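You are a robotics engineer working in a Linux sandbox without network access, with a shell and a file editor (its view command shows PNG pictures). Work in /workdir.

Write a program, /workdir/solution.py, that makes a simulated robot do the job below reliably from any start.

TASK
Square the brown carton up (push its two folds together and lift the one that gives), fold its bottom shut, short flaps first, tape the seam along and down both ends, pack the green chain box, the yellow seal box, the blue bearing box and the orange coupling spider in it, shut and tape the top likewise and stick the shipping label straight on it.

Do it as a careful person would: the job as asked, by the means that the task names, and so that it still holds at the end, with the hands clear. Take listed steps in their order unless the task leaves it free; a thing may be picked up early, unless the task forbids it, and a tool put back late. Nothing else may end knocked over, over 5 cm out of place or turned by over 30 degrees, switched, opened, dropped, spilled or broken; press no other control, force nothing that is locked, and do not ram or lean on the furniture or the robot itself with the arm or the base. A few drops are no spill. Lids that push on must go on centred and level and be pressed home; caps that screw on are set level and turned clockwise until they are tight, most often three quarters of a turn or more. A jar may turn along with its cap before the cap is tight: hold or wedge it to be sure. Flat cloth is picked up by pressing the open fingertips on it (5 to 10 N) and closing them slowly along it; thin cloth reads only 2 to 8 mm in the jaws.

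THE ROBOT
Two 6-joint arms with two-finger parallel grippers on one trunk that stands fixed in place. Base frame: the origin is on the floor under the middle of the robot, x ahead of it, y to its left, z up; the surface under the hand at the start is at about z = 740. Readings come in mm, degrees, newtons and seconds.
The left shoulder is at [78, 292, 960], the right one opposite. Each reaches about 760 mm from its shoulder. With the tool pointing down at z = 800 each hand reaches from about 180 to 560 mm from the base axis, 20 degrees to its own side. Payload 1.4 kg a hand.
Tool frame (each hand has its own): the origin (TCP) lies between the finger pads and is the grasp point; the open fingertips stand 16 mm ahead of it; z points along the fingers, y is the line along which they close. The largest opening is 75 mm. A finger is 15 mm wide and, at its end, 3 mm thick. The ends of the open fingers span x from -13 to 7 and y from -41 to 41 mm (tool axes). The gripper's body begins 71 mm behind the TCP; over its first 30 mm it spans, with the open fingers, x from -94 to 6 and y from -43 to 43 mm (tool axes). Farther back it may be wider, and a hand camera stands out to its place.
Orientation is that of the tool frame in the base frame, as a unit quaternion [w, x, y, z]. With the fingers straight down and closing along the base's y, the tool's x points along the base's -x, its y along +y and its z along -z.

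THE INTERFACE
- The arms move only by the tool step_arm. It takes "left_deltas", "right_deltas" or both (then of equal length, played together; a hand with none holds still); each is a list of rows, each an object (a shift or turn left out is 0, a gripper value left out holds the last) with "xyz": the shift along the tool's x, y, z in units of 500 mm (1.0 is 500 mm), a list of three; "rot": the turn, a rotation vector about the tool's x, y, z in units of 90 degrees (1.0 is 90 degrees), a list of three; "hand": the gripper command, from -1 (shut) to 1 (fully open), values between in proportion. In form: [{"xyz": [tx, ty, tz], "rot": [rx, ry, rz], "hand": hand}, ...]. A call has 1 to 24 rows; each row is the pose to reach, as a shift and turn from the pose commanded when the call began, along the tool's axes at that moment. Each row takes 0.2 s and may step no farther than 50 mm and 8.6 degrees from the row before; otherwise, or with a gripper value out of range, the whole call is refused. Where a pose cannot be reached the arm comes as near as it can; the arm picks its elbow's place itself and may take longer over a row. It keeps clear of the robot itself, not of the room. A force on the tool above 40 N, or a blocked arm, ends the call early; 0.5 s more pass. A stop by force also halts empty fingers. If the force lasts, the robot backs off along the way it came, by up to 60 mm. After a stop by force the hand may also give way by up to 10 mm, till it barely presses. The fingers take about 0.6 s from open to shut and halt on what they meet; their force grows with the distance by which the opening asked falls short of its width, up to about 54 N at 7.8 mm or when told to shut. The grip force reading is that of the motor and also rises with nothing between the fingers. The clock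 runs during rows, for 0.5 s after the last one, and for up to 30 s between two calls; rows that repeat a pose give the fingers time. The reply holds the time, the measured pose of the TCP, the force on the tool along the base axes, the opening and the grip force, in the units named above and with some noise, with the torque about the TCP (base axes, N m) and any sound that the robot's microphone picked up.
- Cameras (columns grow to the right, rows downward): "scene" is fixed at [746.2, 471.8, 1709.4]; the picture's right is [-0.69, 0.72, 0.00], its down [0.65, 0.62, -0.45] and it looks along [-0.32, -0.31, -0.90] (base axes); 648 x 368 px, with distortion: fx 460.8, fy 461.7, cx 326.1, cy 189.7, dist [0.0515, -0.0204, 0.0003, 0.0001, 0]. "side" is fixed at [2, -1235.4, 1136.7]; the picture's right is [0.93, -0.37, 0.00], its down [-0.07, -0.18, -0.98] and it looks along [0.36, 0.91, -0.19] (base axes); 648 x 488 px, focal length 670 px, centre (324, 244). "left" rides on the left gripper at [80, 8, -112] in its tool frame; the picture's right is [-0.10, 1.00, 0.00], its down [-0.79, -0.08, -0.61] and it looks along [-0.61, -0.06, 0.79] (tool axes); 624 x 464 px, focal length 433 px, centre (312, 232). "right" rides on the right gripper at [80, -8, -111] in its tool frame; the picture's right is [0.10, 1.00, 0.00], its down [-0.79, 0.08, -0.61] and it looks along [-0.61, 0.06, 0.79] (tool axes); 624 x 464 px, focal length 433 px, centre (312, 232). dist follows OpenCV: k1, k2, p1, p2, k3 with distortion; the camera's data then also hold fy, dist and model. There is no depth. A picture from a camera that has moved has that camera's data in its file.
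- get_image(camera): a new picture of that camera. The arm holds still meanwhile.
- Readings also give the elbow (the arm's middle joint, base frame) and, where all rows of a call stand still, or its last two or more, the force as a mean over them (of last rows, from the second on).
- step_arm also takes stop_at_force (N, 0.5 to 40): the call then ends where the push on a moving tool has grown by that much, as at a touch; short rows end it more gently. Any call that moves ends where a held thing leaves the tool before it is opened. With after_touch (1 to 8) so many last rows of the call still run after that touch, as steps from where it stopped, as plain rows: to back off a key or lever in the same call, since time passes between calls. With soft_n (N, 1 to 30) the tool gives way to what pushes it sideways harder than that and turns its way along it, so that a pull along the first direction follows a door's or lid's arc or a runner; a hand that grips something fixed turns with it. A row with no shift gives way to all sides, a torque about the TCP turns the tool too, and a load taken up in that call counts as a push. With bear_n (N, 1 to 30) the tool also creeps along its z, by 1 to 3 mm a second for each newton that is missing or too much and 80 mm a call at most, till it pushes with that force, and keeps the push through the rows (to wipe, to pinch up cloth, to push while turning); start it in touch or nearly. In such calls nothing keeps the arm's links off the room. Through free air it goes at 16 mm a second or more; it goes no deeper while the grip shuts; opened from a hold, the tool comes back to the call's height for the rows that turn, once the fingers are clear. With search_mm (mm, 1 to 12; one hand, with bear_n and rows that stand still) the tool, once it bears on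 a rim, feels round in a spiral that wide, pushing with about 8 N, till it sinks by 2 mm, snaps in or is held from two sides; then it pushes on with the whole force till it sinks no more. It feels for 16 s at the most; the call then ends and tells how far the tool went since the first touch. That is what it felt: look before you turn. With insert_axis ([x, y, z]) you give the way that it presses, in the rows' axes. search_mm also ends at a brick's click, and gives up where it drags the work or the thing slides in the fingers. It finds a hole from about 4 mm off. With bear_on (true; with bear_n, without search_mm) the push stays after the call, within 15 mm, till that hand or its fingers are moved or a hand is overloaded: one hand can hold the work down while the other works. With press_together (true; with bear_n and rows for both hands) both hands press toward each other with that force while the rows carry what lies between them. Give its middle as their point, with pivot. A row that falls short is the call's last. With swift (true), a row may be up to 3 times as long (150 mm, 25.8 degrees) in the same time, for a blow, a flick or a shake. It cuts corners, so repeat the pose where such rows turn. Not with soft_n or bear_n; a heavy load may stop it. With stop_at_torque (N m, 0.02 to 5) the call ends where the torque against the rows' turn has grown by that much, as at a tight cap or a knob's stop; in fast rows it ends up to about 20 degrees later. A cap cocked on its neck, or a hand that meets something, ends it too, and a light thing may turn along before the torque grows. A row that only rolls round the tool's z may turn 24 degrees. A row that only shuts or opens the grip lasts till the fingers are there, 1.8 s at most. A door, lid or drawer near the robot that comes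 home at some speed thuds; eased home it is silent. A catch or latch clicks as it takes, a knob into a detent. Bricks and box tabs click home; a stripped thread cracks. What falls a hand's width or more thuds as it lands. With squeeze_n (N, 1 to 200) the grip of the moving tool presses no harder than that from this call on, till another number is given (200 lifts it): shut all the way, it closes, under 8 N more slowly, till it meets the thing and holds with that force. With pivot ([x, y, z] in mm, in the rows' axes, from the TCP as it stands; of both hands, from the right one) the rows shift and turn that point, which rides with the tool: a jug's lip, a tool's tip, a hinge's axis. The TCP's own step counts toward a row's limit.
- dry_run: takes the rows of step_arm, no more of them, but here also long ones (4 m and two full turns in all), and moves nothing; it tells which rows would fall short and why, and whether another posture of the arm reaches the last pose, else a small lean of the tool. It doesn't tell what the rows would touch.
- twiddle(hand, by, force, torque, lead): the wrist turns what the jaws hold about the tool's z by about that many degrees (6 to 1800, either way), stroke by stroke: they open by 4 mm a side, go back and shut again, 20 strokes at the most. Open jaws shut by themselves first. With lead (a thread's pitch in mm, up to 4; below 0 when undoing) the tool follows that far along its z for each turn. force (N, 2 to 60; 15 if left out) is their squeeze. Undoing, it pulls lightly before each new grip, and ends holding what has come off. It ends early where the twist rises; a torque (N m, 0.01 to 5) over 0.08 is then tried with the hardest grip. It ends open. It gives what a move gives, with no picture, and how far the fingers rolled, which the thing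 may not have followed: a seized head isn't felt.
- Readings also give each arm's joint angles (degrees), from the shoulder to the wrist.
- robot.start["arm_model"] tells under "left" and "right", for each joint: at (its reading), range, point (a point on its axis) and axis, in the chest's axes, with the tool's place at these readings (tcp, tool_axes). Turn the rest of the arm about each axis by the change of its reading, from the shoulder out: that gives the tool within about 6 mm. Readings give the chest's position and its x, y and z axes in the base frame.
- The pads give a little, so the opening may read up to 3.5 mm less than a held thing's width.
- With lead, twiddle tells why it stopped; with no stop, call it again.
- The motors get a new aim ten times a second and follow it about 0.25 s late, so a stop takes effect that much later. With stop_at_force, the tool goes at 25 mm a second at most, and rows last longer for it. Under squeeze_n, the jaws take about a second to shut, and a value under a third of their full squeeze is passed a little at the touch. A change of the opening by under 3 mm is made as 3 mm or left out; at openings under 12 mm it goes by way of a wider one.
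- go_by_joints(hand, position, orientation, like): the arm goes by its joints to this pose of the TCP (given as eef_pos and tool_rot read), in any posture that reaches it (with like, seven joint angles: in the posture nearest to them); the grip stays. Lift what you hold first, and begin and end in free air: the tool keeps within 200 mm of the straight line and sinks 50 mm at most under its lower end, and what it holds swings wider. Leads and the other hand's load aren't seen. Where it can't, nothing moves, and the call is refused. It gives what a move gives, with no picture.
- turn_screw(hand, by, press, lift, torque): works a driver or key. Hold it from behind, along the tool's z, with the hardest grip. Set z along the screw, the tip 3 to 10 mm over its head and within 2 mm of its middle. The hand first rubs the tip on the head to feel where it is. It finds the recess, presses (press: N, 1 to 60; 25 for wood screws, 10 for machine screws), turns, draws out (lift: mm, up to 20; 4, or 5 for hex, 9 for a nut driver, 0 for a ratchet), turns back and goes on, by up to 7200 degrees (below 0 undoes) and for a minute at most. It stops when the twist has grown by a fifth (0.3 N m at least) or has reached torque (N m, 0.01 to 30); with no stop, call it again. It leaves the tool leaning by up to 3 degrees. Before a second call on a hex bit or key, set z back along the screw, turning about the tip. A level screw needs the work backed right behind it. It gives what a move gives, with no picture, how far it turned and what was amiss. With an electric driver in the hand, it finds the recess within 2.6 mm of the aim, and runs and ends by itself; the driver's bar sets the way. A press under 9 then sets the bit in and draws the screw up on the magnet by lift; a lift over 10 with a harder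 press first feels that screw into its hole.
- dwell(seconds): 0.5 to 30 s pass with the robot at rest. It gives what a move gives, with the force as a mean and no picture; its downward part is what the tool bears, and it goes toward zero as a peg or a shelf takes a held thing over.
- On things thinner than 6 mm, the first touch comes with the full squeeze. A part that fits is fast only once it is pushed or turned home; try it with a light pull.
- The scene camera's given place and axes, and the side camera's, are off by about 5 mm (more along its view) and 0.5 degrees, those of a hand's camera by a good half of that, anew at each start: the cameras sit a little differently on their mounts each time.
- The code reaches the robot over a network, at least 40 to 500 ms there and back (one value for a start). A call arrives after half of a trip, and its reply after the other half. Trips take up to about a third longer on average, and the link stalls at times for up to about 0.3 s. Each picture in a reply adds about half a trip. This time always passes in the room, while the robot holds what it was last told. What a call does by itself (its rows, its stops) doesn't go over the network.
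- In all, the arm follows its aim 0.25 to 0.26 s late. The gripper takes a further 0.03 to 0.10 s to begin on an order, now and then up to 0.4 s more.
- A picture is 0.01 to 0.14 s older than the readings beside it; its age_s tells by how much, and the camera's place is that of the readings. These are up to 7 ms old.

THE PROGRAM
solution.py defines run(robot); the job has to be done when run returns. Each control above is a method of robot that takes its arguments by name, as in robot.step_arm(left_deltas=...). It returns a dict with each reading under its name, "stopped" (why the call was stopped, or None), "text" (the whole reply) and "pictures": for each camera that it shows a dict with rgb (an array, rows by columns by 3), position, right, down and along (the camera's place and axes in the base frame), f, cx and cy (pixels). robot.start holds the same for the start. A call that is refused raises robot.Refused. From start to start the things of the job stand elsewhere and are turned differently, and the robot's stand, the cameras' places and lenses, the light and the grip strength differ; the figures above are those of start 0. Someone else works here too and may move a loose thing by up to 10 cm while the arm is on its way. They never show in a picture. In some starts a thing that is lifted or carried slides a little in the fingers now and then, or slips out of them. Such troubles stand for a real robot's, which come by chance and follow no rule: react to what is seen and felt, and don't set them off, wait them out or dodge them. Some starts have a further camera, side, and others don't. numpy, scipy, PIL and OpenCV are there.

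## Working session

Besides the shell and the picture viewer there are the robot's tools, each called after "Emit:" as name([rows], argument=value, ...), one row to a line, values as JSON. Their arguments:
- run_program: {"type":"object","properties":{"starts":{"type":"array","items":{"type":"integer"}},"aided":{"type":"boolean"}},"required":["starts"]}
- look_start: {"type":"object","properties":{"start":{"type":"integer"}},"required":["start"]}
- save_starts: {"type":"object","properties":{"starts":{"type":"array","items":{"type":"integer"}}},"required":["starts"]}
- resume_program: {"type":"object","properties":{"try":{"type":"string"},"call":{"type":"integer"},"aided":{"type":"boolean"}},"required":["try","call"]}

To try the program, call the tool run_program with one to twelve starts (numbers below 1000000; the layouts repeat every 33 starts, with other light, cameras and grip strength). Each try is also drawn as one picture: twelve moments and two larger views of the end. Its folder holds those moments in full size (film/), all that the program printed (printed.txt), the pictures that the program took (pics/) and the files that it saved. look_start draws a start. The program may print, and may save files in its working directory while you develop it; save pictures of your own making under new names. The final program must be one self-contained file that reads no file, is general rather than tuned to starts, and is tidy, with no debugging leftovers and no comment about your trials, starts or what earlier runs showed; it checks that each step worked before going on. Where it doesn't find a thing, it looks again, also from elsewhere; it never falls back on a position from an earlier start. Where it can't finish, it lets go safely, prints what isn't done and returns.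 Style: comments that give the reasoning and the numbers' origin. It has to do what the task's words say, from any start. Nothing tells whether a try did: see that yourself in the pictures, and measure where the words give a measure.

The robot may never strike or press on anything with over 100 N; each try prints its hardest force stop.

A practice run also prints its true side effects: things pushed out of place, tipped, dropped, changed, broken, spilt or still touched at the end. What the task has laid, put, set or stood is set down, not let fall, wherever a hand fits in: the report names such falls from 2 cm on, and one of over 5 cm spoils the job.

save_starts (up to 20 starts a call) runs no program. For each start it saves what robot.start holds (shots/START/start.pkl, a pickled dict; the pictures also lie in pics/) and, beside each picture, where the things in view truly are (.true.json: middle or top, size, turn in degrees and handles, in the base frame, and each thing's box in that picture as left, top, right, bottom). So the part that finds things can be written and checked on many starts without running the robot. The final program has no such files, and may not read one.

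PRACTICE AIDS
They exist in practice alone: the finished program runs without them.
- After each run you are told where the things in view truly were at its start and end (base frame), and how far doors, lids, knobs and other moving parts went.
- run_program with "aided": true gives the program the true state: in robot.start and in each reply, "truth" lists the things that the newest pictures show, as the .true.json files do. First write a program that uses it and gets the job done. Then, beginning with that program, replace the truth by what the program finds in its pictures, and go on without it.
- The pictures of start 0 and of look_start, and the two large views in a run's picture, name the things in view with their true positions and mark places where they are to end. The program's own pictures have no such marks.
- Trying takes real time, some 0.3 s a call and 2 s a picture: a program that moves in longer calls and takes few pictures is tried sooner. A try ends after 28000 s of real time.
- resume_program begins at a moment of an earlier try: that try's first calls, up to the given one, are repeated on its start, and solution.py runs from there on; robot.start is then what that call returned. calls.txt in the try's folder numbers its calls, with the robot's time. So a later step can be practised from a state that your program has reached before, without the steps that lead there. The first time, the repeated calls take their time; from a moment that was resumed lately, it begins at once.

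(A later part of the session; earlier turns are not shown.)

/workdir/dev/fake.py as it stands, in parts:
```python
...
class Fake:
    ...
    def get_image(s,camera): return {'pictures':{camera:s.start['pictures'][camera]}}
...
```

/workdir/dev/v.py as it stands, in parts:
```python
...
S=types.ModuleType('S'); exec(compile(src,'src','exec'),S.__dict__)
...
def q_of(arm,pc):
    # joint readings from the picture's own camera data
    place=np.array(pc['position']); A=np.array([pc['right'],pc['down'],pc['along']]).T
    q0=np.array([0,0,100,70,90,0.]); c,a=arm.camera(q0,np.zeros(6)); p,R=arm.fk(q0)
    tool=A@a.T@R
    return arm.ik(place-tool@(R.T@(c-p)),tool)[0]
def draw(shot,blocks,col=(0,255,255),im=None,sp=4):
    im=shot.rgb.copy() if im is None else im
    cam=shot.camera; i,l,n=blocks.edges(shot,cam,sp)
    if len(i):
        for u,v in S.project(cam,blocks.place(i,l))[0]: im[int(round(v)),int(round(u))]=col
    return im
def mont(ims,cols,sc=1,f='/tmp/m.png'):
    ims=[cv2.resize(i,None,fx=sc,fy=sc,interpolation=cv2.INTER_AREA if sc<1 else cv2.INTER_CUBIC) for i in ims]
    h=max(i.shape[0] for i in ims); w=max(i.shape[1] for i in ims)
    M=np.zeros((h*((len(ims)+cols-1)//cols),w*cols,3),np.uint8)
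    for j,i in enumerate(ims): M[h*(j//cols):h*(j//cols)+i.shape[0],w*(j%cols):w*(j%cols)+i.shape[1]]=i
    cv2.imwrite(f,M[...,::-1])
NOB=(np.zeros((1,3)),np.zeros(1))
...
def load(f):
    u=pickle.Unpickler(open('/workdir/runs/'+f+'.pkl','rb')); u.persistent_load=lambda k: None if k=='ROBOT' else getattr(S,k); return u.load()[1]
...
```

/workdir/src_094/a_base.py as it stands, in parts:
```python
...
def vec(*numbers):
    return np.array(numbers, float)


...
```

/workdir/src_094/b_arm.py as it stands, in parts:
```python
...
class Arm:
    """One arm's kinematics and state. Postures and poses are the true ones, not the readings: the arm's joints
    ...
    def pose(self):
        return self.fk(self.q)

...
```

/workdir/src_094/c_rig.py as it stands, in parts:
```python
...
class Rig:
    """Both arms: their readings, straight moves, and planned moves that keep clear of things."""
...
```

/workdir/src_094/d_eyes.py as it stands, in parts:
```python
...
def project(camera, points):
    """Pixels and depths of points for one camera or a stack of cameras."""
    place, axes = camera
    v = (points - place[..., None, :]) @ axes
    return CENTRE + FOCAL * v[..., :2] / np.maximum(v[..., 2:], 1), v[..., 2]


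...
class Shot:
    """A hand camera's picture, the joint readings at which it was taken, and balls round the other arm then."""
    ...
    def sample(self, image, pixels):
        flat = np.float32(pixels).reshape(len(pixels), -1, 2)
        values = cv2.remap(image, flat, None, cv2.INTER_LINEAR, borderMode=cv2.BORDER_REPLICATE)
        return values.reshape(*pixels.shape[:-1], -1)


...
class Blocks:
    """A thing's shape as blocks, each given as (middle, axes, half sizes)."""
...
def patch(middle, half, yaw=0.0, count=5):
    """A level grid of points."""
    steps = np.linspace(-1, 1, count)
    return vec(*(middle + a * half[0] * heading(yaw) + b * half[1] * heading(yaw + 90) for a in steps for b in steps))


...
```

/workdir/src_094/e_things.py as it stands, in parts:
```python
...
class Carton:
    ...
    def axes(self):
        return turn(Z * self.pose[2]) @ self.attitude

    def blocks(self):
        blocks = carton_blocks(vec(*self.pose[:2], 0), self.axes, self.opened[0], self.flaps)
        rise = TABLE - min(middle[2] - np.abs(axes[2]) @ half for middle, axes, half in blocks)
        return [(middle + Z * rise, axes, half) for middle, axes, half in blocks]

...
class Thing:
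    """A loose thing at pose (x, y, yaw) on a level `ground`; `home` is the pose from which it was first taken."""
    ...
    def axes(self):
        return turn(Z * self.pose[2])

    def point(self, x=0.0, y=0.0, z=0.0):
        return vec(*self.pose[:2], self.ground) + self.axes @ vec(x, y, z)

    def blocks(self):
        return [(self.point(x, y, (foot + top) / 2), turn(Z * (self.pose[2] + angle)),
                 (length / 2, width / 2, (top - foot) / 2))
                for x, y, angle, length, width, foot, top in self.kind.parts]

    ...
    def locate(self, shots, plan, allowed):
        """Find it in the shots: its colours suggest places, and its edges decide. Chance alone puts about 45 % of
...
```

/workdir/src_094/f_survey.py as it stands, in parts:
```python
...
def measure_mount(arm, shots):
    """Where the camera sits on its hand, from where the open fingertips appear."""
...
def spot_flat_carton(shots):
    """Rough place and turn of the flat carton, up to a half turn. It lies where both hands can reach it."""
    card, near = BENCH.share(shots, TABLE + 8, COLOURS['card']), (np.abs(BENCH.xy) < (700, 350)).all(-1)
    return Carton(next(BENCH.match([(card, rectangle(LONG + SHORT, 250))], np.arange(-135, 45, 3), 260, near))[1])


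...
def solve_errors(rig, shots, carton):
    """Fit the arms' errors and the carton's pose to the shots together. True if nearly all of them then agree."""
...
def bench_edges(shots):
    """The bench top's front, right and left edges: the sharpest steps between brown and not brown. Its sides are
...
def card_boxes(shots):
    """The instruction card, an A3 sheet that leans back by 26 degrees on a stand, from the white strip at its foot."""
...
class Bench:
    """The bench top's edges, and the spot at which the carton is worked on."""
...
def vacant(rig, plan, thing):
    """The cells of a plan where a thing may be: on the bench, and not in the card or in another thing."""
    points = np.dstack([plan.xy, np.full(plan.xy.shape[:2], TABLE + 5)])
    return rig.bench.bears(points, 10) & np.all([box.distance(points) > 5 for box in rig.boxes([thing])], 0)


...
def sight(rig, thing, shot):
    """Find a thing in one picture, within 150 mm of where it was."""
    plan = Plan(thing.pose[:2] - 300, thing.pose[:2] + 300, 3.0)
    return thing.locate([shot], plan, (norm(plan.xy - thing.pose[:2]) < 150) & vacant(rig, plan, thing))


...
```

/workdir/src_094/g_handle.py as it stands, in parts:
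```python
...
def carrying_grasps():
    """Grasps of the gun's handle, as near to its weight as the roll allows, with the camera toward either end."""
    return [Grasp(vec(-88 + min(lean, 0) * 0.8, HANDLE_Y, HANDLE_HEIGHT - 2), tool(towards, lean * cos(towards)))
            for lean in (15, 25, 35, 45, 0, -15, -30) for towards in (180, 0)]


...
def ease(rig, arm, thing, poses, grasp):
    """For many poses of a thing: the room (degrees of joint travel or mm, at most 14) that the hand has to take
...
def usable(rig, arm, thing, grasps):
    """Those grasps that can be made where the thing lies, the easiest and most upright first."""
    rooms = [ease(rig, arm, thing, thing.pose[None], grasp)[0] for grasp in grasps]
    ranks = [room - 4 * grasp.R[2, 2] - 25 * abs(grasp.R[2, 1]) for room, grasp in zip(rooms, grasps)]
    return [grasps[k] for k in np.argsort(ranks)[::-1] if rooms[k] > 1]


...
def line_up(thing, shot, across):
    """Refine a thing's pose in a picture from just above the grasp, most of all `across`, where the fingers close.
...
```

```bash
cd /workdir; cat src/d_eyes.py | head -150; cat src/e_things.py
```

```text
# ------------------------------------------------------------------------------------------------------------- pictures

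WIDTH, HEIGHT, FOCAL = 624, 464, 433.0
CENTRE = vec(311.5, 231.5)
WOBBLE = vec(1, 1, 1, 0.2, 0.2, 0.2)    # what a calibrated camera still errs from picture to picture
RANGING = vec(0, 0, 8, 0, 0, 0)         # and its distance from a thing, which only a near one of known size reveals
# What the left hand's own open fingers and body hide in its picture; the right hand's is the mirror image.
OWN_HAND = [[(195, 183), (208, 200), (206, 440), (0, 464), (10, 380), (150, 235)],
            [(424, 163), (416, 175), (440, 372), (624, 372), (624, 330), (520, 245)],
            [(318, 380), (624, 365), (624, 464), (206, 464), (206, 440), (318, 432)]]


def open_view(arm):
    """The pixels of a hand's picture that its own fingers leave free."""
    hidden = np.zeros((HEIGHT, WIDTH), np.uint8)
    for corners in OWN_HAND:
        cv2.fillPoly(hidden, [np.int32(corners)], 1)
    return cv2.dilate(hidden, np.ones((25, 25), np.uint8))[:, ::arm.side] == 0


def project(camera, points):
    """Pixels and depths of points for one camera or a stack of cameras."""
    place, axes = camera
    v = (points - place[..., None, :]) @ axes
    return CENTRE + FOCAL * v[..., :2] / np.maximum(v[..., 2:], 1), v[..., 2]


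def lookup(mask, pixels):
    """A mask's values at pixels; False outside the picture."""
    u, v = np.round(np.moveaxis(pixels, -1, 0)).astype(int)
    inside = (u >= 0) & (u < WIDTH) & (v >= 0) & (v < HEIGHT)
    return inside & mask[np.clip(v, 0, HEIGHT - 1), np.clip(u, 0, WIDTH - 1)]


def behind_balls(eye, points, centres, radii):
    """Which points are hidden from the eye (or eyes) by any of the balls."""
    sight = points - eye[..., None, :]
    to_ball = centres - eye[..., None, :]
    along = unit(sight) @ np.swapaxes(to_ball, -1, -2)
    miss = (to_ball ** 2).sum(-1)[..., None, :] - along ** 2
    return ((miss < radii ** 2) & (along > 0) & (along < norm(sight)[..., None])).any(-1)


class Shot:
    """A hand camera's picture, the joint readings at which it was taken, and balls round the other arm then."""

    def __init__(self, arm, reading, rgb, hiding):
        self.arm, self.reading, self.hiding = arm, reading, hiding
        self.clear = open_view(arm)
        self.wobble = np.zeros(6)
        # Logarithms make edges equally strong in light and shade; differences of them give the hue.
        r, g, b = np.moveaxis(np.log(cv2.GaussianBlur(np.float32(rgb), (0, 0), 0.8) + 10), -1, 0)
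        self.tones = np.dstack([(r + 2 * g + b) / 4, 2.5 * (r - g), 2 * (g - b)])
        self.soft = cv2.GaussianBlur(self.tones, (0, 0), 1.5)

    @property
    def camera(self):
        return self.arm.camera(self.reading + self.arm.offset, self.arm.mount + self.wobble)

    @property
    def hues(self):
        """Tones against the bench top's, which takes the camera's colour cast out, and the glare: how much lighter
        a place is than its wider surroundings."""
        around = cv2.medianBlur(np.uint8(self.tones[::4, ::4, 0] * 45), 61) / np.float32(45)
        glare = self.tones[..., 0] - cv2.resize(around, (WIDTH, HEIGHT))
        return np.dstack([np.float32(self.tones - self.arm.bench_tone), glare])

    def shows(self, points, camera):
        return lookup(self.clear, project(camera, points)[0]) & ~behind_balls(camera[0], points, *self.hiding)

    def sample(self, image, pixels):
        flat = np.float32(pixels).reshape(len(pixels), -1, 2)
        values = cv2.remap(image, flat, None, cv2.INTER_LINEAR, borderMode=cv2.BORDER_REPLICATE)
        return values.reshape(*pixels.shape[:-1], -1)


def rays(camera, pixels):
    return unit(np.concatenate([(pixels - CENTRE) / FOCAL, np.ones((*pixels.shape[:-1], 1))], -1)) @ camera[1].T


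class Blocks:
    """A thing's shape as blocks, each given as (middle, axes, half sizes)."""

    def __init__(self, blocks):
        self.middle, self.axes, self.half = (np.array(part, float) for part in zip(*blocks))

    def place(self, index, local):
        return self.middle[index] + np.einsum('nij,nj->ni', self.axes[index], local * self.half[index])

    def cast(self, eye, directions):
        """For each ray the block that it meets first (-1: none), the distance and the face's normal."""
        origin = np.einsum('bij,bi->bj', self.axes, eye - self.middle)
        way = np.einsum('bij,ni->nbj', self.axes, directions) + 1e-9
        near = (-np.sign(way) * self.half - origin) / way
        far = (np.sign(way) * self.half - origin) / way
        depth = np.where((near.max(-1) < far.min(-1)) & (near.max(-1) > 0), near.max(-1), np.inf)
        first, n = depth.argmin(1), np.arange(len(directions))
        face = near[n, first].argmax(-1)
        normal = -self.axes[first, :, face] * np.sign(way[n, first, face])[:, None]
        return np.where(np.isfinite(depth[n, first]), first, -1), depth[n, first], normal

    def edges(self, shot, camera, spacing):
        """Points on the edges that the shot should show: block, place in it, and the outward normal in the picture."""
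        index, local, along = [], [], []
        for b, half in enumerate(self.half):
            eye = (camera[0] - self.middle[b]) @ self.axes[b]
            for k, i, j in ((0, 1, 2), (1, 2, 0), (2, 0, 1)):
                count = int(2 * half[k] / spacing)
                for si, sj in ((1, 1), (1, -1), (-1, 1), (-1, -1)):
                    faces = int(si * eye[i] > half[i]) + int(sj * eye[j] > half[j])
                    # A board's narrow side hardly differs from its face, so only its outline counts.
                    if count and (faces == 1 or faces == 2 and half.min() > 5):
                        points = np.zeros((count, 3))
                        points[:, k], points[:, i], points[:, j] = (np.arange(count) * 2 + 1) / count - 1, si, sj
                        index += [b] * count
                        local += list(points)
                        along += [self.axes[b, :, k]] * count
        index, local = np.array(index), np.array(local)
        points = self.place(index, local)
        pixels = project(camera, points)[0]
        normal = unit(project(camera, points + along)[0] - pixels + 1e-9) @ vec([0, 1], [-1, 0])
        normal *= np.sign(((pixels - project(camera, self.middle[index])[0]) * normal).sum(1) + 1e-9)[:, None]
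        inner, outer = (self.cast(camera[0], rays(camera, pixels + s * normal)) for s in (-0.7, 2.5))
        distinct = (outer[0] < 0) | (outer[1] > norm(points - camera[0]) + 12) | ((inner[2] * outer[2]).sum(1) < 0.7)
        unhidden = (inner[1] > norm(points - camera[0]) - 8) & (outer[1] > norm(points - camera[0]) - 8)
        keep = distinct & unhidden & shot.shows(points, camera)
        return index[keep], local[keep], normal[keep]


def find_edges(shot, pixels, normals, reach):
    """The strongest edge within `reach` pixels along each normal: its offset and its strength."""
    steps = np.arange(-reach - 1, reach + 2)
    sideways = normals @ vec([0, 1], [-1, 0])
    grid = (pixels[:, None, None] + steps[:, None, None] * normals[:, None, None]
            + vec(-2, 0, 2)[:, None] * sideways[:, None, None])
    profile = shot.sample(shot.tones, grid).mean(2)
    slope = norm(profile[:, 2:] - profile[:, :-2]) * lookup(shot.clear, grid[:, 1:-1, 1])
    peak = np.zeros_like(slope)
    peak[:, 1:-1] = slope[:, 1:-1] * (slope[:, 1:-1] >= np.maximum(slope[:, 2:], slope[:, :-2]))
    best = (np.sqrt(np.minimum(peak, 0.5)) * np.exp(-0.5 * (steps[1:-1] / reach) ** 2)).argmax(1).clip(1, 2 * reach - 1)
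    before, at, after = (slope[np.arange(len(best)), best + k] for k in (-1, 0, 1))
    fraction = np.clip((after - before) / (2 * np.maximum(2 * at - before - after, 1e-6)), -0.5, 0.5)
    return best - reach + fraction, peak[np.arange(len(best)), best]


def fit(shots, thing, unknowns, reaches=(12, 8, 5, 3, 3), spacing=7.0, keep=True):
    """Adjust the unknowns till the thing's edges lie on those in the shots.



# --------------------------------------------------------------------------------------------------------------- things

# The carton as measured in pictures: inside sizes, board, hinge heights above its middle, flaps.
LONG, SHORT, BOARD = 210.0, 150.0, 3.4
HINGE = {LONG: 50.5, SHORT: 46.5}
FLAP, SLOT = 74.5, 3.5


def carton_blocks(middle, axes, opened, flaps):
    """Walls and flaps of a carton. Its x runs along the long walls and its z through the tube; `opened` is the
    angle between its walls, and `flaps` holds the angles of the four flaps at +z, then of those at -z."""
    corners = [s * LONG / 2 * X + t * SHORT / 2 * heading(opened) for s, t in ((-1, -1), (1, -1), (1, 1), (-1, 1))]
    walls, leaves = [], [[], []]
    for k, length in enumerate((LONG, SHORT, LONG, SHORT)):
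        a, b = corners[k], corners[(k + 1) % 4]
        along = (b - a) / length
        out = vec(along[1], -along[0], 0)
        centre = (a + b) / 2 + out * BOARD / 2
        walls.append((centre, vec(along, out, Z).T, (length / 2, BOARD / 2, HINGE[length])))
        for end, up in enumerate((Z, -Z)):
            angle = flaps[4 * end + k]
            way, face = cos(angle) * up - sin(angle) * out, cos(angle) * out + sin(angle) * up
            leaves[end].append((centre + up * HINGE[length] + way * FLAP / 2, vec(along, face, way).T,
                                (length / 2 - SLOT, BOARD / 2, FLAP / 2)))
    return [(middle + axes @ c, axes @ R, half) for c, R, half in walls + leaves[0] + leaves[1]]


class Carton:
    """The carton at pose (x, y, yaw). `attitude` holds its axes at yaw 0; its z points to its bottom flaps.
    It starts flat, with its walls 2 degrees apart, as the folds do not shut quite."""

    name = 'carton'

    def __init__(self, pose, attitude=vec(X, Z, -Y).T, opened=2.0, flaps=(0,) * 8):
        self.pose, self.attitude, self.opened, self.flaps = vec(*pose), attitude, vec(opened), vec(*flaps)

    def moved(self, pose):
        return Carton(pose, self.attitude, self.opened[0], self.flaps)

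    @property
    def axes(self):
        return turn(Z * self.pose[2]) @ self.attitude

    def blocks(self):
        blocks = carton_blocks(vec(*self.pose[:2], 0), self.axes, self.opened[0], self.flaps)
        rise = TABLE - min(middle[2] - np.abs(axes[2]) @ half for middle, axes, half in blocks)
        return [(middle + Z * rise, axes, half) for middle, axes, half in blocks]

    @property
    def middle(self):
        return np.mean([wall[0] for wall in self.blocks()[:4]], 0)

    def corners(self):
        signs = vec(*((a, b, c) for a in (-1, 1) for b in (-1, 1) for c in (-1, 1)))
        return np.concatenate([middle + signs * half @ axes.T for middle, axes, half in self.blocks()])

    def boxes(self):
        local = self.corners() @ self.axes
        return [Box(self.axes @ (local.max(0) + local.min(0)) / 2, np.ptp(local, axis=0) / 2, self.axes)]

    def points(self):
        return self.corners()[::3]

    def wall(self, towards):
        """The wall that faces most nearly that way: its number, its middle and its outward normal."""
        walls = self.blocks()[:4]
        k = int(np.argmax([axes[:, 1] @ towards for _, axes, _ in walls]))
        return k, walls[k][0], walls[k][1][:, 1]

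    def flap(self, towards):
        """That wall's upper flap on the standing carton: its number, its hinge's middle and the way inward."""
        k, middle, out = self.wall(towards)
        return k + 4 * (self.axes[2, 2] < 0), middle + Z * HINGE[(LONG, SHORT)[k % 2]], -out

    def lengthwise(self, near):
        """The heading of its length, of the two the one nearer to `near`."""
        return near + wrap(bearing(self.axes[:, 0]) - near, 180)


def rectangle(length, width, x=0.0, y=0.0):
    return lambda u, v: (np.abs(u - x) < length / 2) & (np.abs(v - y) < width / 2)


# Colours as tests on (lightness, redness, yellowness, glare); limits from pictures in many lights. A bright camera
# clips the card's red and green, so card is told from the bench mainly by being lighter.
COLOURS = {
    'brown': lambda light, red, yellow, _: (np.abs(red) < 0.3) & (yellow > -0.3) & (yellow < 0.45),
    'card': lambda light, red, yellow, _: (light > 0.1) & (light + yellow > 0.25) & (yellow > -0.2) & (red < 0.2),
    'green': lambda light, red, yellow, _: (red < -0.9) & (yellow > -0.4),
    'yellow': lambda light, red, yellow, _: (yellow > 0.5) & (red < 0.1),
    'blue': lambda light, red, yellow, _: (red < -0.8) & (yellow < -0.75),
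    'orange': lambda light, red, yellow, _: (red > 0.35) & (yellow > 0.2),
    'red': lambda light, red, yellow, _: (red > 0.6) & (yellow < 0.15),
    'white': lambda light, red, yellow, _: (light > 0.1) & (red < -0.25) & (red > -0.9) & (yellow < -0.1),
    'grey': lambda light, red, yellow, _: (light < 0.05) & (red < -0.35) & (red > -1.1) & (yellow < -0.25),
}
GLOSSY = ('yellow', 'orange')


def glossy(colour):
    """Gloss washes yellow and orange out in about half of the views from above, but then they outshine the bench."""
    return lambda *tones: COLOURS[colour](*tones) | (tones[3] > 0.12) & (tones[1] > -0.75) & (colour in GLOSSY)


# The goods: colour, length, width, height.
GOODS = {'green chain box': ('green', 100, 50, 24), 'yellow seal box': ('yellow', 88, 48, 30),
         'blue bearing box': ('blue', 55, 55, 20), 'orange coupling spider': ('orange', 54, 52, 18)}
LABEL_LENGTH, LABEL_WIDTH, LABEL_HEIGHT = 114.0, 76.0, 75.0
# The tape gun's x runs along its handle toward the roller, from the roll's middle; it lies on its steel plate.
HANDLE_Y, HANDLE_HEIGHT = -26.0, 28.0
ROLLER, ROLLER_RADIUS, GUN_WEIGHT = vec(108, -60, 29), 12.0, 4.1


def disc(radius):
    return lambda u, v: np.hypot(u, v) < radius


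class Kind:
    """What a loose thing looks like.

    parts: its blocks as (x, y, turn, length, width, foot, top); marks: its coloured patches as (colour, height,
    outline); period: the turn after which it looks the same; bulk: boxes round it as (x, y, length, width, top);
    width and squeeze: how thick it is where it is gripped, and how hard."""

    def __init__(self, parts, marks, period, bulk, width=0, squeeze=0):
        self.parts, self.marks, self.period, self.bulk = parts, marks, period, bulk
        self.width, self.squeeze = width, squeeze


def good_kind(colour, length, width, height):
    """The spider is three crossed bars; the other goods are plain boxes, which a light grip does not crush."""
    bulk = [(0, 0, length, width, height)]
    if colour == 'orange':
        legs = [(0, 0, angle, length, 10.2, 0, height) for angle in (0, 60, 120)]
        return Kind(legs, [(colour, height - 4, disc(24))], 60, bulk, 48, 10)
    return Kind([(0, 0, 0, length, width, 0, height)], [(colour, height - 4, rectangle(length, width))],
                90 if length == width else 180, bulk, width, 12)


KINDS = {name: good_kind(*good) for name, good in GOODS.items()}
KINDS['tape gun'] = Kind(
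    [(-122, HANDLE_Y, 0, 125, 18, 12, 44)] + [(0, 0, angle, 108, 19, 5, 52) for angle in range(0, 180, 20)]
    + [(*ROLLER[:2], angle, 23, 7.6, 5, 53) for angle in range(0, 180, 36)],
    [('red', 38, rectangle(125, 24, -122, HANDLE_Y)), ('red', 52, disc(37))], 360,
    [(-122, HANDLE_Y, 126, 22, 45), (-8, 0, 128, 110, 58), (75, -45, 94, 60, 54)], 23, 200)
# The feeder's origin is its label's middle, and its x runs from the label's free end to the stuck one.
KINDS['label feeder'] = Kind(
    [(27, 0, 0, 108, 116, 0, 74), (-31, 0, 0, 8, 98, 71, 74), (0, 0, 0, LABEL_LENGTH, LABEL_WIDTH, 74.8, 75.2)],
    [('white', 75, rectangle(LABEL_LENGTH, LABEL_WIDTH)),
     ('grey', 74, lambda u, v: rectangle(108, 116, 27)(u, v) & ~rectangle(LABEL_LENGTH, LABEL_WIDTH)(u, v))], 360,
    [(12, 0, 138, 116, 76)])
KINDS['label'] = Kind([(0, 0, 0, LABEL_LENGTH, LABEL_WIDTH, 0, 0.4)],
                      [('white', 0, rectangle(LABEL_LENGTH, LABEL_WIDTH))], 180,
                      [(0, 0, LABEL_LENGTH, LABEL_WIDTH, 0.4)])


class Thing:
    """A loose thing at pose (x, y, yaw) on a level `ground`; `home` is the pose from which it was first taken."""

    def __init__(self, name, ground=TABLE):
        self.name, self.ground, self.pose, self.home = name, ground, vec(0, 0, 0), None

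    @property
    def kind(self):
        return KINDS[self.name]

    @property
    def axes(self):
        return turn(Z * self.pose[2])

    def point(self, x=0.0, y=0.0, z=0.0):
        return vec(*self.pose[:2], self.ground) + self.axes @ vec(x, y, z)

    def blocks(self):
        return [(self.point(x, y, (foot + top) / 2), turn(Z * (self.pose[2] + angle)),
                 (length / 2, width / 2, (top - foot) / 2))
                for x, y, angle, length, width, foot, top in self.kind.parts]

    def boxes(self):
        return [Box(self.point(x, y, top / 2), (length / 2, width / 2, top / 2), self.axes)
                for x, y, length, width, top in self.kind.bulk]

    def points(self):
        """Points spread over its top, for a camera to aim at."""
        return np.concatenate([patch(box.middle + Z * box.half[2], box.half, self.pose[2], 3) for box in self.boxes()])

    def suggest(self, shots, plan, allowed):
        """Poses at which its colours fit well, each with its score. Glare misleads, so what rests on it counts half."""
        yaws = self.pose[2] + np.arange(-self.kind.period / 2, self.kind.period / 2, 6)
        size = max(norm(vec(abs(x) + length / 2, abs(y) + width / 2)) for x, y, length, width, _ in self.kind.bulk)
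        for weight, test in ((1, COLOURS.get), (0.5, glossy))[:1 + (self.kind.marks[0][0] in GLOSSY)]:
            marks = [(plan.share(shots, self.ground + height, test(colour)), outline)
                     for colour, height, outline in self.kind.marks]
            for score, pose in islice(plan.match(marks, yaws, size + 5 * plan.cell, allowed), 4):
                if score > 0.06:
                    yield weight * score, pose

    def pin(self, shot, pose):
        """Refine a pose on the edges in a shot; returns the share of edges found, and the new pose."""
        self.pose[:], swing, wobble = pose, 30 if self.kind.period < 180 else 12, shot.wobble.copy()
        search([shot], self, 27.5, np.arange(-swing, swing + 1, 3), 2.5, 6.0)
        share = fit([shot], self, [(self.pose, vec(5, 5, 4)), (shot.wobble, RANGING)], (8, 5, 3, 3), 4.0)
        shot.wobble[:] = wobble
        return share, self.pose.copy()

    def locate(self, shots, plan, allowed):
        """Find it in the shots: its colours suggest places, and its edges decide. Chance alone puts about 45 % of
        them on some edge, and that is what those out of view count. If it is not found, it keeps its pose."""
        found = [(0, self.pose.copy())]
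        for score, self.pose[:] in list(self.suggest(shots, plan, allowed)):
            pose, seen = self.pose.copy(), {shot: shot.shows(self.points(), shot.camera).mean() for shot in shots}
            views = sorted((shot for shot in shots if seen[shot] > 0.6),
                           key=lambda shot: norm(shot.camera[0] - self.point()))
            pins = {shot: self.pin(shot, pose) for shot in views[:3]}
            edges = sum(0.45 + (pins[shot][0] - 0.45) * seen[shot] for shot in pins) / max(len(pins), 1)
            pose = np.median([pinned for _, pinned in pins.values()] + [pose] * (len(pins) != 1), 0)
            if edges + 0.3 * score > 0.68 and allowed.flat[norm(plan.xy - pose[:2]).argmin()]:
                found.append((edges + 0.6 * score, pose))
        self.pose[:] = max(found, key=lambda place: place[0])[1]
        return len(found) > 1
```

```bash
cd /workdir; sed -n 30,80p dev/v.py; cat src/z_dev.py; cat src/o_job.py
```

```text
    for j,i in enumerate(ims): M[h*(j//cols):h*(j//cols)+i.shape[0],w*(j%cols):w*(j%cols)+i.shape[1]]=i
    cv2.imwrite(f,M[...,::-1])
NOB=(np.zeros((1,3)),np.zeros(1))
def over(d):
    sh,cal,c0,c,T=pickle.load(open(f'/workdir/runs/{d}/over.pkl','rb')); arms={h:S.Arm(h) for h in('left','right')}
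    for a,k in zip(arms.values(),cal): a.offset,a.seat,a.mount,a.bench_tone=k
    return arms,[S.Shot(arms[h],q,rgb,hid) for h,q,rgb,hid in sh],c,T
def ortho(shots,low,high,cell,z,yaw=0,org=(0,0),mode='median'):
    pl=S.Plan(low,high,cell); P=np.dstack([pl.xy@S.turn(S.Z*yaw)[:2,:2].T+org,np.full(pl.xy.shape[:2],z)]); L=[]
    for s in shots:
        uv=S.project(s.camera,P.reshape(-1,3))[0].reshape(pl.xy.shape); im=np.float32(s.sample(s.rgb,uv)); im[~S.lookup(s.clear,uv)]=np.nan; L.append(im)
    import warnings; warnings.simplefilter('ignore')
    return np.ascontiguousarray(np.uint8(np.nan_to_num(np.nanmedian(L,0)))[::-1,::-1])
import json
def truth(st):
    T={}
    for f in sorted(glob.glob(f'/workdir/shots/{st}/pics/*.true.json')):
        j=json.load(open(f)); j=j if isinstance(j,list) else next(v for v in j.values() if isinstance(v,list))
        T.update({t['name']:t for t in j})
    return T
def layout(st):
    """a Rig with the true layout of a start (bench edges and card guessed)"""
    from fake import Fake
    T=truth(st); rig=S.Rig(Fake(st)); c=T.get('carton leaflet')
    B=json.load(open('/workdir/dev/benches.json')).get(str(st))
    rig.bench=S.Bench(*B[:3]); x,y,yaw=B[3:]; ax=S.turn(S.Z*yaw); le=ax@S.turn(S.Y*26)
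    rig.fixtures+=[S.Box(S.vec(x,y,740)+le@S.vec(15,0,150),(20,215,152),le),S.Box(S.vec(x,y,740)+ax@S.vec(115,0,60),(85,215,60),ax)]
    for n in ('tape gun','label feeder',*S.GOODS):
        t=S.Thing(n); tt=T[{'tape gun':'red tape gun','label feeder':'shipping label'}.get(n,n)]
        t.pose[:]=*tt.get('centre',tt.get('top'))[:2],tt['yaw']+90*('label' in n)
        if n=='tape gun': t.pose[:2]+=(t.axes@[30.5,9.5,0])[:2]
        rig.things.append(t)
    tt=T['brown carton']; rig.things.append(S.Carton((*(np.array(tt['centre'][:2])+75*S.heading(tt['yaw'])[:2]),tt['yaw'])))
    return rig
def load(f):
    u=pickle.Unpickler(open('/workdir/runs/'+f+'.pkl','rb')); u.persistent_load=lambda k: None if k=='ROBOT' else getattr(S,k); return u.load()[1]
def shots(d,rig):
    return {n:S.Shot(getattr(rig,h),q,cv2.imdecode(j,1),hid) for n,h,q,j,hid in pk(f'/workdir/runs/{d}/shots.pkl')}

import pickle,os,io,time,traceback
np.set_printoptions(precision=1,suppress=True,linewidth=200)
LOG=open('log.txt','w'); T0=time.time()
def P(*a): print(*a,file=LOG,flush=True)
class Counted:
    def __init__(s,r,n=0): s._r=r; s.n=n; s.start=r.start; s.Refused=r.Refused; s.truth={t['name']:t for t in r.start.get('truth',[])}; s.fresh=dict(s.truth); s.t=r.start.get('time_s',0)
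    def __getattr__(s,k):
        f=getattr(s._r,k)
        def g(**a):
            s.n+=1; r=f(**a); T={t['name']:t for t in r.get('truth',[])}
            if k!='get_image' and 'left_eef_pos' in r:
                s.t=r['time_s']
                ex={k_[:40]:v for k_,v in r.items() if not k_.startswith(('left_','right_','chest','left joints','right joints','hardest','stops so')) and k_ not in('arm_model','time_s','text','pictures','truth','stopped')}
                who='/'.join(fr.name for fr in traceback.extract_stack()[:-1] if fr.name not in('run','play','g','<module>','<listcomp>') and 'solution' in fr.filename)[-60:]
                with open('trace.txt','a') as f_: print(s.n,round(r['time_s']),who,*[f"{h[0].upper()}{np.round(r[h+'_eef_pos']).astype(int)} F{np.round(r[h+'_force']).astype(int)} g{r[h+'_grip_width']:.0f}" for h in('left','right')],r.get('stopped') or '',ex or '',file=f_)
                if r.get('stopped') or (ex and not(list(ex)==['heard'] and set(ex['heard'].split(', '))<={'rip','snap'})): P(' !',s.n,who[-40:],(r.get('stopped') or '')[:70],str(ex or '')[:130])
            s.truth.update(T); s.fresh=dict(s.fresh,**T) if k=='get_image' else T
            return r
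        return g
class Pk(pickle.Pickler):
    def persistent_id(s,o):
        if isinstance(o,Counted): return 'ROBOT'
        if isinstance(o,type) and o.__name__ in('Rig','Arm','Box','Thing','Carton','Bench','Grasp','Aim','Shot','Pinched') : return o.__name__
def dump(o,f):
    with open(f,'wb') as f: Pk(f).dump(o)
def load(f,robot=None):
    u=pickle.Unpickler(open(f,'rb')); u.persistent_load=lambda k: robot if k=='ROBOT' else globals()[k]; return u.load()
def mark(rig,name):
    rig.wait(0.5); dump((rig.robot.n,rig,rig.robot.truth),name+'.pkl')
    P('MARK',name,rig.robot.n,'t=%.0f real=%.0f'%(rig.robot.t,time.time()-T0))
_snap=snap; _si=Shot.__init__
def _init(s,arm,reading,rgb,hiding): _si(s,arm,reading,rgb,hiding); s.rgb=rgb
Shot.__init__=_init
def snap(rig,arm):
    s=_snap(rig,arm)
    with open('shots.pkl','ab') as f: pickle.dump((rig.robot.n,arm.name,s.reading,cv2.imencode('.jpg',s.rgb,[1,97])[1],s.hiding),f)
    return s
def spy(name,show):
    f=globals()[name]
    def g(*a,**k):
        r=f(*a,**k); P('  ',name,a[0].robot.n if isinstance(a[0],Rig) else '',show(r,*a,**k)); return r
    globals()[name]=g
def tr(rig,name):
    t=rig.robot.truth.get({'tape gun':'red tape gun','label feeder':'shipping label'}.get(name,name)); 
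    return (np.round(t.get('centre',t.get('top'))).astype(int).tolist(),t['yaw']) if t else ''
def angles(rig):
    return ' '.join(''.join(w[0] for w in n.split()[2:])+f"={t['now']:.0f}" for n,t in sorted(rig.robot.truth.items()) if 'now' in t and 'carton' in n and (abs(t['now'])>2.5) and ('flap' in n or 'left wall' in n))
_fit=fit; SHARE=[0]
def fit(*a,**k): SHARE[0]=_fit(*a,**k); return SHARE[0]
spy('sight',lambda r,rig,t,s:f'{t.name[:6]} {r} {SHARE[0]:.2f} {t.pose} {tr(rig,t.name)}')
spy('pick',lambda r,rig,a,t,g:f'{t.name[:6]} {r} g{a.opening:.0f}')
spy('put',lambda r,rig,a,p:f'{p}')
spy('watch',lambda r,rig,c,*a,**k:f'{SHARE[0]:.2f} {c.pose} op{c.opened} {np.round(c.flaps).astype(int) if c.flaps.any() else ""} | {angles(rig)}')
FROM=None; UNTIL=None; Thing.ground=TABLE
def run(robot):
    r=Counted(robot)
    try:
        if FROM:
            r.n,rig,T=load('/workdir/runs/'+FROM+'.pkl',r); r.truth=dict(T,**r.truth); rig.reply={}
            for a in rig.arms: a.adrift=getattr(a,'adrift',True)
        else: rig=Rig(r)
        main(rig)
    except Exception:
        P(traceback.format_exc()[-700:])
        try: mark(rig,'crash')
        except Exception: pass
def steps(rig,*L):
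    for f in L:
        f(rig,*rig.things[-1:]); mark(rig,f.__name__)
def verbose(show):
    """log a line after every play()"""
    f=Rig.play
    def g(rig,*a,**k):
        r=f(rig,*a,**k); who=[fr.name for fr in traceback.extract_stack()[:-1] if 'solution' in fr.filename and fr.name not in('move','g','shift','grip')][-1]
        if who not in('go',): P('   ',rig.robot.n,who,show(rig))
        return r
    Rig.play=g
def peek(rig,cam='scene'):
    rig.robot.get_image(camera=cam); c=rig.robot.truth.get('brown carton',{}); return f"{np.round(c.get('centre',0)).astype(int)} {angles(rig)}"
def gunlog():
    f=Stroke.roll
    def roll(s,*a,**k):
        rig=s.rig; n=len(rig.heard); e=f(s,*a,**k); r=s.held.point(ROLLER)-s.carton.middle-Z*(HINGE[LONG]+BOARD)
        P('     roll',rig.robot.n,np.round(a[-1]).astype(int).tolist(),np.round([r@s.along,r@heading(s.seam-90),r[2]]).astype(int).tolist(),round(e),*rig.heard[n:])
        return e
    Stroke.roll=roll
_measure=InHand.measure
def measure(s,rig,*a):
    r=_measure(s,rig,*a); P('   measure',rig.robot.n,r,'%.2f'%SHARE[0],s.slip); return r
InHand.measure=measure
_sw=InHand.sits_well
def sw(s,rig):
    r=_sw(s,rig); P('   sits',rig.robot.n,r,s.slip[:3]); return r
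InHand.sits_well=sw
spy('bare_stretches',lambda r,*a:r)


# -------------------------------------------------------------------------------------------------------------- the job

def put_gun_back(rig, carton):
    """Return the gun to where it first lay, or as near to it as the carton leaves room."""
    arm, gun = rig.right, rig.gun
    rig.go(rig.left, REST)
    grasps = carrying_grasps()
    homes = gun.home + vec(*((x, y, 0) for y in (0, -15, -30) for x in (0, -15, 15)))
    rooms = np.array([np.minimum(ease(rig, arm, gun, homes, grasp), 6) for grasp in grasps])
    best = rooms.max(0).argmax()
    grasps = [grasp for grasp, room in zip(grasps, rooms[:, best]) if room > rooms.max() - 4]
    for _ in range(6):
        find(rig, arm, gun)
        if norm(gun.pose[:2] - gun.home[:2]) < 40 and abs(wrap(gun.pose[2] - gun.home[2])) < 15:
            return
        both = usable(rig, arm, gun, grasps)
        if not both:
            set_aside(rig, arm, gun, carrying_grasps(), [], grasps)
        elif pick(rig, arm, gun, both[0]):
            put(rig, arm, homes[best])
    raise Trouble('the tape gun could not be put back')


def closing(end):
    """The steps that shut and tape the end which is up."""
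    return [(f'turn the carton for its {end} short flaps', lambda rig, carton: turn_to(rig, carton, 90)),
            (f'fold the {end} short flaps', fold_short_flaps),
            (f'turn the carton for its {end} long flaps', lambda rig, carton: turn_to(rig, carton, SEAM)),
            (f'fold the {end} long flaps', fold_long_flaps),
            (f'tape the {end} seam', tape_seam)]


JOB = [('clear the work spot', clear_the_way),
       ('slide the flat carton to it', slide_flat),
       ('square the carton up', square_up),
       ('stand it bottom up', lambda rig, carton: stand(rig, carton, 1)),
       *closing('bottom'),
       ('stand it on its bottom', lambda rig, carton: stand(rig, carton, -1)),
       ('pack the goods', pack),
       *closing('top'),
       ('turn the carton for the label', turn_for_label),
       ('stick the label on', stick_label),
       ('put the tape gun back', put_gun_back)]


def withdraw(rig):
    """Lift both hands off the work, set down what they carry where it was taken, and bring them to rest."""
    rig.relax(*rig.arms)
    for arm in rig.arms:
        try:
            rig.shift({arm: Z * np.clip(RIM + 40 - arm.tip[2], 0, 160)}, 12)
            if arm.held:
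                put(rig, arm, arm.held.pose.copy())
        except (Trouble, rig.robot.Refused) as trouble:
            print(f'While letting go: {trouble}.')
    for arm in rig.arms:
        try:
            rig.go(arm, REST)
        except (Trouble, rig.robot.Refused) as trouble:
            print(f'While letting go: {trouble}.')


def take_stock(rig, carton):
    """Look at everything anew."""
    shots = [shot for arm in rig.arms if not len(arm.load) for shot in overview(rig, arm)]
    for thing in rig.things[1:]:
        thing.locate(shots, BENCH, vacant(rig, BENCH, thing) & (norm(BENCH.xy - thing.pose[:2]) < 150))
    loose = (carton.axes[2, 2] ** 2 > 0.5) * (carton.flaps != 90)
    watch(rig, carton, opened=3, flaps=upper_flaps(carton, 12, 12) * loose)


def attempt(rig, step):
    """Do a step. Each one starts from what is seen, so after trouble it can be begun anew."""
    for tries_left in (2, 1, 0):
        try:
            if tries_left < 2:
                withdraw(rig)
                take_stock(rig, rig.carton)
            return step(rig, rig.carton)
        except (Trouble, rig.robot.Refused) as trouble:
            if not tries_left:
                raise
            print(f'Trying again: {trouble}.')


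def run(robot):
    rig, to_do = Rig(robot), list(JOB)
    try:
        survey(rig)
        while to_do:
            attempt(rig, to_do[0][1])
            to_do.pop(0)
    except Exception as trouble:    # whatever ends the job early, the hands must still let go
        print(f'Stopped: {trouble}. Not done: ' + '; '.join(name for name, _ in to_do) + '.')
    withdraw(rig)
    for doubt in rig.doubts:
        print(f'Not confirmed: {doubt}.')
```

```bash
cd /workdir/dev; cat > t138.py <<'EOF'
# replay the survey and the first picks of a FINAL run from its pictures
import sys; sys.path.insert(0,'/workdir/dev')
from v import *
from fake import Fake
d='/workdir/runs/094_start138/pics/'
rig=S.Rig(Fake(6))
names=sorted(f[:-4] for f in os.listdir(d) if f.endswith('png') and not f.startswith('000'))
def shot(n):
    arm=getattr(rig,n[4:]); pc=json.load(open(d+n+'.json')); q=q_of(S.Arm(arm.name),pc); arm.reading=q
    return S.Shot(arm,q,cv2.imread(d+n+'.png')[...,::-1].copy(),NOB)
ov=[shot(n) for n in names[:8]]; cal=[shot(n) for n in names[8:24]]
for arm in rig.arms:
    tones=np.concatenate([s.tones[s.clear] for s in ov if s.arm is arm]); brown=tones[(np.abs(tones[:,1:]-.62)<.32).all(1)]
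    arm.bench_tone=S.vec(*(np.percentile(brown[:,k],sh) for k,sh in enumerate((50,50,40)))); print(arm.name,np.round(arm.bench_tone*100))
c=S.spot_flat_carton(ov)
for arm in rig.arms: S.measure_mount(arm,[s for s in cal if s.arm is arm])
print(S.solve_errors(rig,cal,c),c.pose)
for arm in rig.arms: print(arm.offset,arm.mount,arm.seat)
rig.bench=S.Bench(*S.bench_edges(ov+cal)); rig.fixtures+=S.card_boxes(ov+cal); rig.things.append(c)
for n in ('tape gun','label feeder',*S.GOODS):
    t=S.Thing(n); print(n,t.locate(ov+cal,S.BENCH,S.vacant(rig,S.BENCH,t)),t.pose); rig.things.append(t)
gun=rig.things[1]; arm=rig.right; ims=[]
for a,b in zip(names[24:36:2],names[25:36:2]):
    G=S.usable(rig,arm,gun,S.carrying_grasps())
    s=shot(a); r=S.sight(rig,gun,s); p1=gun.pose.copy(); s=shot(b)
    g=min(S.carrying_grasps(),key=lambda g:np.abs(gun.axes@g.R-arm.pose[1]).sum())
    e0=S.ease(rig,arm,gun,gun.pose[None],g); r2=S.line_up(gun,s,arm.pose[1][:,1])
    px=S.project(s.camera,S.patch(gun.point(-97,-26,44),(14,5),gun.pose[2]))[0]
    print(a,r,p1,e0,r2,gun.pose,S.ease(rig,arm,gun,gun.pose[None],g),np.round(100*np.median(s.sample(s.hues,px[None])[0],0)))
    im=draw(s,S.Blocks(gun.blocks()))
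    for u,v in px: cv2.circle(im,(int(u),int(v)),1,(0,0,255),-1)
    ims.append(im)
mont(ims,3,.7)
EOF
OMP_NUM_THREADS=1 python3 t138.py
```

```text
left [506.  59.  58.]
right [494.  57.  64.]
True [452.7 -76.7 -79.5]
[ 0.2  0.   0.8  3.1 -0.6 -0.7] [ 3.   0.1  1.   0.1 -0.1 -0. ] [ 6.8  1.6 -5.5  0.1 -0.3  0. ]
[ 0.8  0.9 -0.2  1.6  1.5 -2.1] [-2.5 -0.9  0.3  0.3 -0.2 -0.2] [-3.2 -1.1 -1.4 -0.4 -0.6  0. ]
tape gun True [ 539.3 -323.6   -4.2]
label feeder True [ 555. -481.    6.]
green chain box True [672.2 379.9  77.5]
yellow seal box True [477.8 347.2  54.8]
blue bearing box True [539.2 184.6 -44.8]
orange coupling spider True [690.4  25.  -43.6]
073_right True [ 541.3 -322.9   -4.5] [14.] True [ 542.  -324.3   -4.4] [14.] [-43. 214. -15.   0.]
084_right True [ 542.9 -321.5   -3.9] [14.] True [ 541.9 -324.7   -4.5] [14.] [-49. 214. -15.  -1.]
096_right True [ 542.5 -322.7   -4.5] [14.] True [ 541.7 -324.2   -4.4] [14.] [-48. 214. -15.   1.]
107_right True [ 542.1 -322.7   -4.5] [14.] True [ 542.6 -325.9   -4.6] [14.] [-51. 215. -15.   1.]
117_right True [ 541.6 -323.3   -4.6] [14.] True [ 542.3 -324.4   -4.4] [14.] [-51. 214. -15.   1.]
128_right True [ 542.5 -322.6   -4.5] [14.] True [ 542.6 -324.5   -4.5] [14.] [-53. 215. -15.   1.]
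```

```bash
cd /workdir; cat > solution.py <<'EOF'
def run(robot):
    print({k: v for k, v in robot.start.items() if k.startswith('right_') or k in ('stopped', 'time_s') or 'reach' in k})
    robot.get_image(camera='right'); robot.get_image(camera='side')
EOF
```

```text
(no output)
```

Emit:
resume_program(try="094_start138", call=80)

```text
start 138: the program ran to its end; ended at 172 s after 2 calls; force stops 0; side effects: none; picture: runs/095_start138/film.png
truly, at the start (base frame, mm): brown carton middle [449.0, 0.0, 742.0], turned -79.0 degrees; green chain box middle [682.0, 382.0, 752.0], turned 78.0 degrees; brown carton inside top [405.0, -8.0, 818.0], turned -79.0 degrees; yellow seal box middle [485.0, 348.0, 755.0], turned 56.0 degrees; blue bearing box middle [550.0, 192.0, 750.0], turned 45.0 degrees; orange coupling spider middle [705.0, 32.0, 749.0], turned -58.0 degrees; shipping label middle [562.0, -485.0, 815.0], turned -84.0 degrees; brown carton back bottom flap middle [390.0, -164.0, 751.0], turned to 0.0 degrees (shut 90.0, open 0.0); brown carton front bottom flap middle [362.0, -17.0, 742.0], turned to 0.0 degrees (shut 90.0, open 0.0); brown carton left bottom flap middle [360.0, 14.0, 748.0], turned to 0.0 degrees (shut 90.0, open 0.0); brown carton right bottom flap middle [400.0, -193.0, 744.0], turned to -0.0 degrees (shut 90.0, open 0.0); brown carton back wall middle [477.0, -147.0, 751.0], turned to 178.0 degrees (shut 90.0, open 0.0); brown carton left wall middle [443.0, 29.0, 748.0], turned to 2.0 degrees (shut 90.0, open 0.0); brown carton right wall middle [483.0, -177.0, 744.0], turned to 2.0 degrees (shut 90.0, open 0.0); brown carton back top flap middle [565.0, -131.0, 751.0], turned to 0.0 degrees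 (shut 90.0, open 0.0); brown carton front top flap middle [536.0, 17.0, 742.0], turned to 0.0 degrees (shut 90.0, open 0.0)
truly, at the end (base frame, mm): green chain box middle [682.0, 382.0, 752.0], turned 78.0 degrees; brown carton inside top [405.0, -8.0, 818.0], turned -79.0 degrees; yellow seal box middle [485.0, 348.0, 755.0], turned 56.0 degrees; blue bearing box middle [550.0, 192.0, 750.0], turned 45.0 degrees; orange coupling spider middle [705.0, 32.0, 749.0], turned -58.0 degrees; shipping label middle [562.0, -485.0, 815.0], turned -84.0 degrees; red tape gun middle [512.0, -328.0, 769.0], turned -4.0 degrees; brown carton right bottom flap middle [400.0, -193.0, 744.0], turned to -0.0 degrees (shut 90.0, open 0.0); brown carton right wall middle [483.0, -177.0, 744.0], turned to 2.0 degrees (shut 90.0, open 0.0); label feeder middle [587.0, -482.0, 777.0], turned -84.0 degrees; brown carton back bottom flap middle [390.0, -164.0, 751.0], turned to 0.0 degrees (shut 90.0, open 0.0); brown carton back wall middle [477.0, -147.0, 751.0], turned to 178.0 degrees (shut 90.0, open 0.0); brown carton back top flap middle [565.0, -131.0, 751.0], turned to 0.0 degrees (shut 90.0, open 0.0); brown carton front bottom flap middle [362.0, -17.0, 742.0], turned to 0.0 degrees (shut 90.0, open 0.0); brown carton left bottom flap middle [360.0, 14.0, 748.0], turned to 0.0 degrees (shut 90.0, open 0.0); brown carton left wall middle [443.0, 29.0, 748.0], turned to 2.0 degrees (shut 90.0, open 0.0)
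truly, parts that move: brown carton back bottom flap turns from 90 (shut) to 0 (open) degrees: 0 at the start, 0 to 0 on the way, 0 at the end; brown carton front bottom flap turns from 90 (shut) to 0 (open) degrees: 0 at the start, 0 to 0 on the way, 0 at the end; brown carton left bottom flap turns from 90 (shut) to 0 (open) degrees: 0 at the start, 0 to 0 on the way, 0 at the end; brown carton right bottom flap turns from 90 (shut) to 0 (open) degrees: -0 at the start, -0 to -0 on the way, -0 at the end; brown carton back wall turns from 90 (shut) to 0 (open) degrees: 178 at the start, 178 to 178 on the way, 178 at the end; brown carton left wall turns from 90 (shut) to 0 (open) degrees: 2 at the start, 2 to 2 on the way, 2 at the end; brown carton right wall turns from 90 (shut) to 0 (open) degrees: 2 at the start, 2 to 2 on the way, 2 at the end; brown carton back top flap turns from 90 (shut) to 0 (open) degrees: 0 at the start, 0 to 0 on the way, 0 at the end
{'stopped': None, 'time_s': 171.6, 'right_eef_pos': [461.5, -344.8, 792.5], 'right_tool_rot': [0.017, 0.054, 0.998, 0.014], 'right_force': [-0.7, -0.5, 1.2], 'right_torque': [-0.04, 0.0, 0.0], 'right_grip_width': 49.0, 'right_grip_force': 0.1, 'right_joint angles': [-7.0, 46.6, 0.0, 82.3, 49.2, 88.3, -0.7], 'right_elbow': [270.0, -325.9, 1140.9]}
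```

Emit:
resume_program(try="094_start138", call=81)

```text
start 138: the program ran to its end; ended at 174 s after 2 calls; force stops 0; side effects: sp gun is still touched; picture: runs/096_start138/film.png
truly, at the start (base frame, mm): brown carton middle [449.0, 0.0, 742.0], turned -79.0 degrees; green chain box middle [682.0, 382.0, 752.0], turned 78.0 degrees; brown carton inside top [405.0, -8.0, 818.0], turned -79.0 degrees; yellow seal box middle [485.0, 348.0, 755.0], turned 56.0 degrees; blue bearing box middle [550.0, 192.0, 750.0], turned 45.0 degrees; orange coupling spider middle [705.0, 32.0, 749.0], turned -58.0 degrees; shipping label middle [562.0, -485.0, 815.0], turned -84.0 degrees; brown carton back bottom flap middle [390.0, -164.0, 751.0], turned to 0.0 degrees (shut 90.0, open 0.0); brown carton front bottom flap middle [362.0, -17.0, 742.0], turned to 0.0 degrees (shut 90.0, open 0.0); brown carton left bottom flap middle [360.0, 14.0, 748.0], turned to 0.0 degrees (shut 90.0, open 0.0); brown carton right bottom flap middle [400.0, -193.0, 744.0], turned to -0.0 degrees (shut 90.0, open 0.0); brown carton back wall middle [477.0, -147.0, 751.0], turned to 178.0 degrees (shut 90.0, open 0.0); brown carton left wall middle [443.0, 29.0, 748.0], turned to 2.0 degrees (shut 90.0, open 0.0); brown carton right wall middle [483.0, -177.0, 744.0], turned to 2.0 degrees (shut 90.0, open 0.0); brown carton back top flap middle [565.0, -131.0, 751.0], turned to 0.0 degrees (shut 90.0, open 0.0); brown carton front top flap middle [536.0, 17.0, 742.0], turned to 0.0 degrees (shut 90.0, open 0.0)
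truly, at the end (base frame, mm): green chain box middle [682.0, 382.0, 752.0], turned 78.0 degrees; brown carton inside top [405.0, -8.0, 818.0], turned -79.0 degrees; yellow seal box middle [485.0, 348.0, 755.0], turned 56.0 degrees; blue bearing box middle [550.0, 192.0, 750.0], turned 45.0 degrees; orange coupling spider middle [705.0, 32.0, 749.0], turned -58.0 degrees; shipping label middle [562.0, -485.0, 815.0], turned -84.0 degrees; red tape gun middle [512.0, -328.0, 769.0], turned -4.0 degrees; brown carton right bottom flap middle [400.0, -193.0, 744.0], turned to -0.0 degrees (shut 90.0, open 0.0); brown carton right wall middle [483.0, -177.0, 744.0], turned to 2.0 degrees (shut 90.0, open 0.0); brown carton back bottom flap middle [390.0, -164.0, 751.0], turned to 0.0 degrees (shut 90.0, open 0.0); label feeder middle [587.0, -482.0, 777.0], turned -84.0 degrees; brown carton back wall middle [477.0, -147.0, 751.0], turned to 178.0 degrees (shut 90.0, open 0.0); brown carton back top flap middle [565.0, -131.0, 751.0], turned to 0.0 degrees (shut 90.0, open 0.0); brown carton front bottom flap middle [362.0, -17.0, 742.0], turned to 0.0 degrees (shut 90.0, open 0.0); brown carton left bottom flap middle [360.0, 14.0, 748.0], turned to 0.0 degrees (shut 90.0, open 0.0); brown carton left wall middle [443.0, 29.0, 748.0], turned to 2.0 degrees (shut 90.0, open 0.0)
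truly, parts that move: brown carton back bottom flap turns from 90 (shut) to 0 (open) degrees: 0 at the start, 0 to 0 on the way, 0 at the end; brown carton front bottom flap turns from 90 (shut) to 0 (open) degrees: 0 at the start, 0 to 0 on the way, 0 at the end; brown carton left bottom flap turns from 90 (shut) to 0 (open) degrees: 0 at the start, 0 to 0 on the way, 0 at the end; brown carton right bottom flap turns from 90 (shut) to 0 (open) degrees: -0 at the start, -0 to -0 on the way, -0 at the end; brown carton back wall turns from 90 (shut) to 0 (open) degrees: 178 at the start, 178 to 178 on the way, 178 at the end; brown carton left wall turns from 90 (shut) to 0 (open) degrees: 2 at the start, 2 to 2 on the way, 2 at the end; brown carton right wall turns from 90 (shut) to 0 (open) degrees: 2 at the start, 2 to 2 on the way, 2 at the end; brown carton back top flap turns from 90 (shut) to 0 (open) degrees: 0 at the start, 0 to 0 on the way, 0 at the end
{'stopped': None, 'time_s': 173.2, 'right_eef_pos': [456.1, -342.4, 772.0], 'right_tool_rot': [0.004, 0.051, 0.998, 0.019], 'right_force': [-3.5, -0.7, 8.2], 'right_torque': [0.13, -0.38, 0.05], 'right_grip_width': 49.0, 'right_grip_force': 0.1, 'right_joint angles': [-6.9, 49.1, 0.0, 83.2, 47.4, 87.8, -1.0], 'right_elbow': [278.0, -325.9, 1132.9]}
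```

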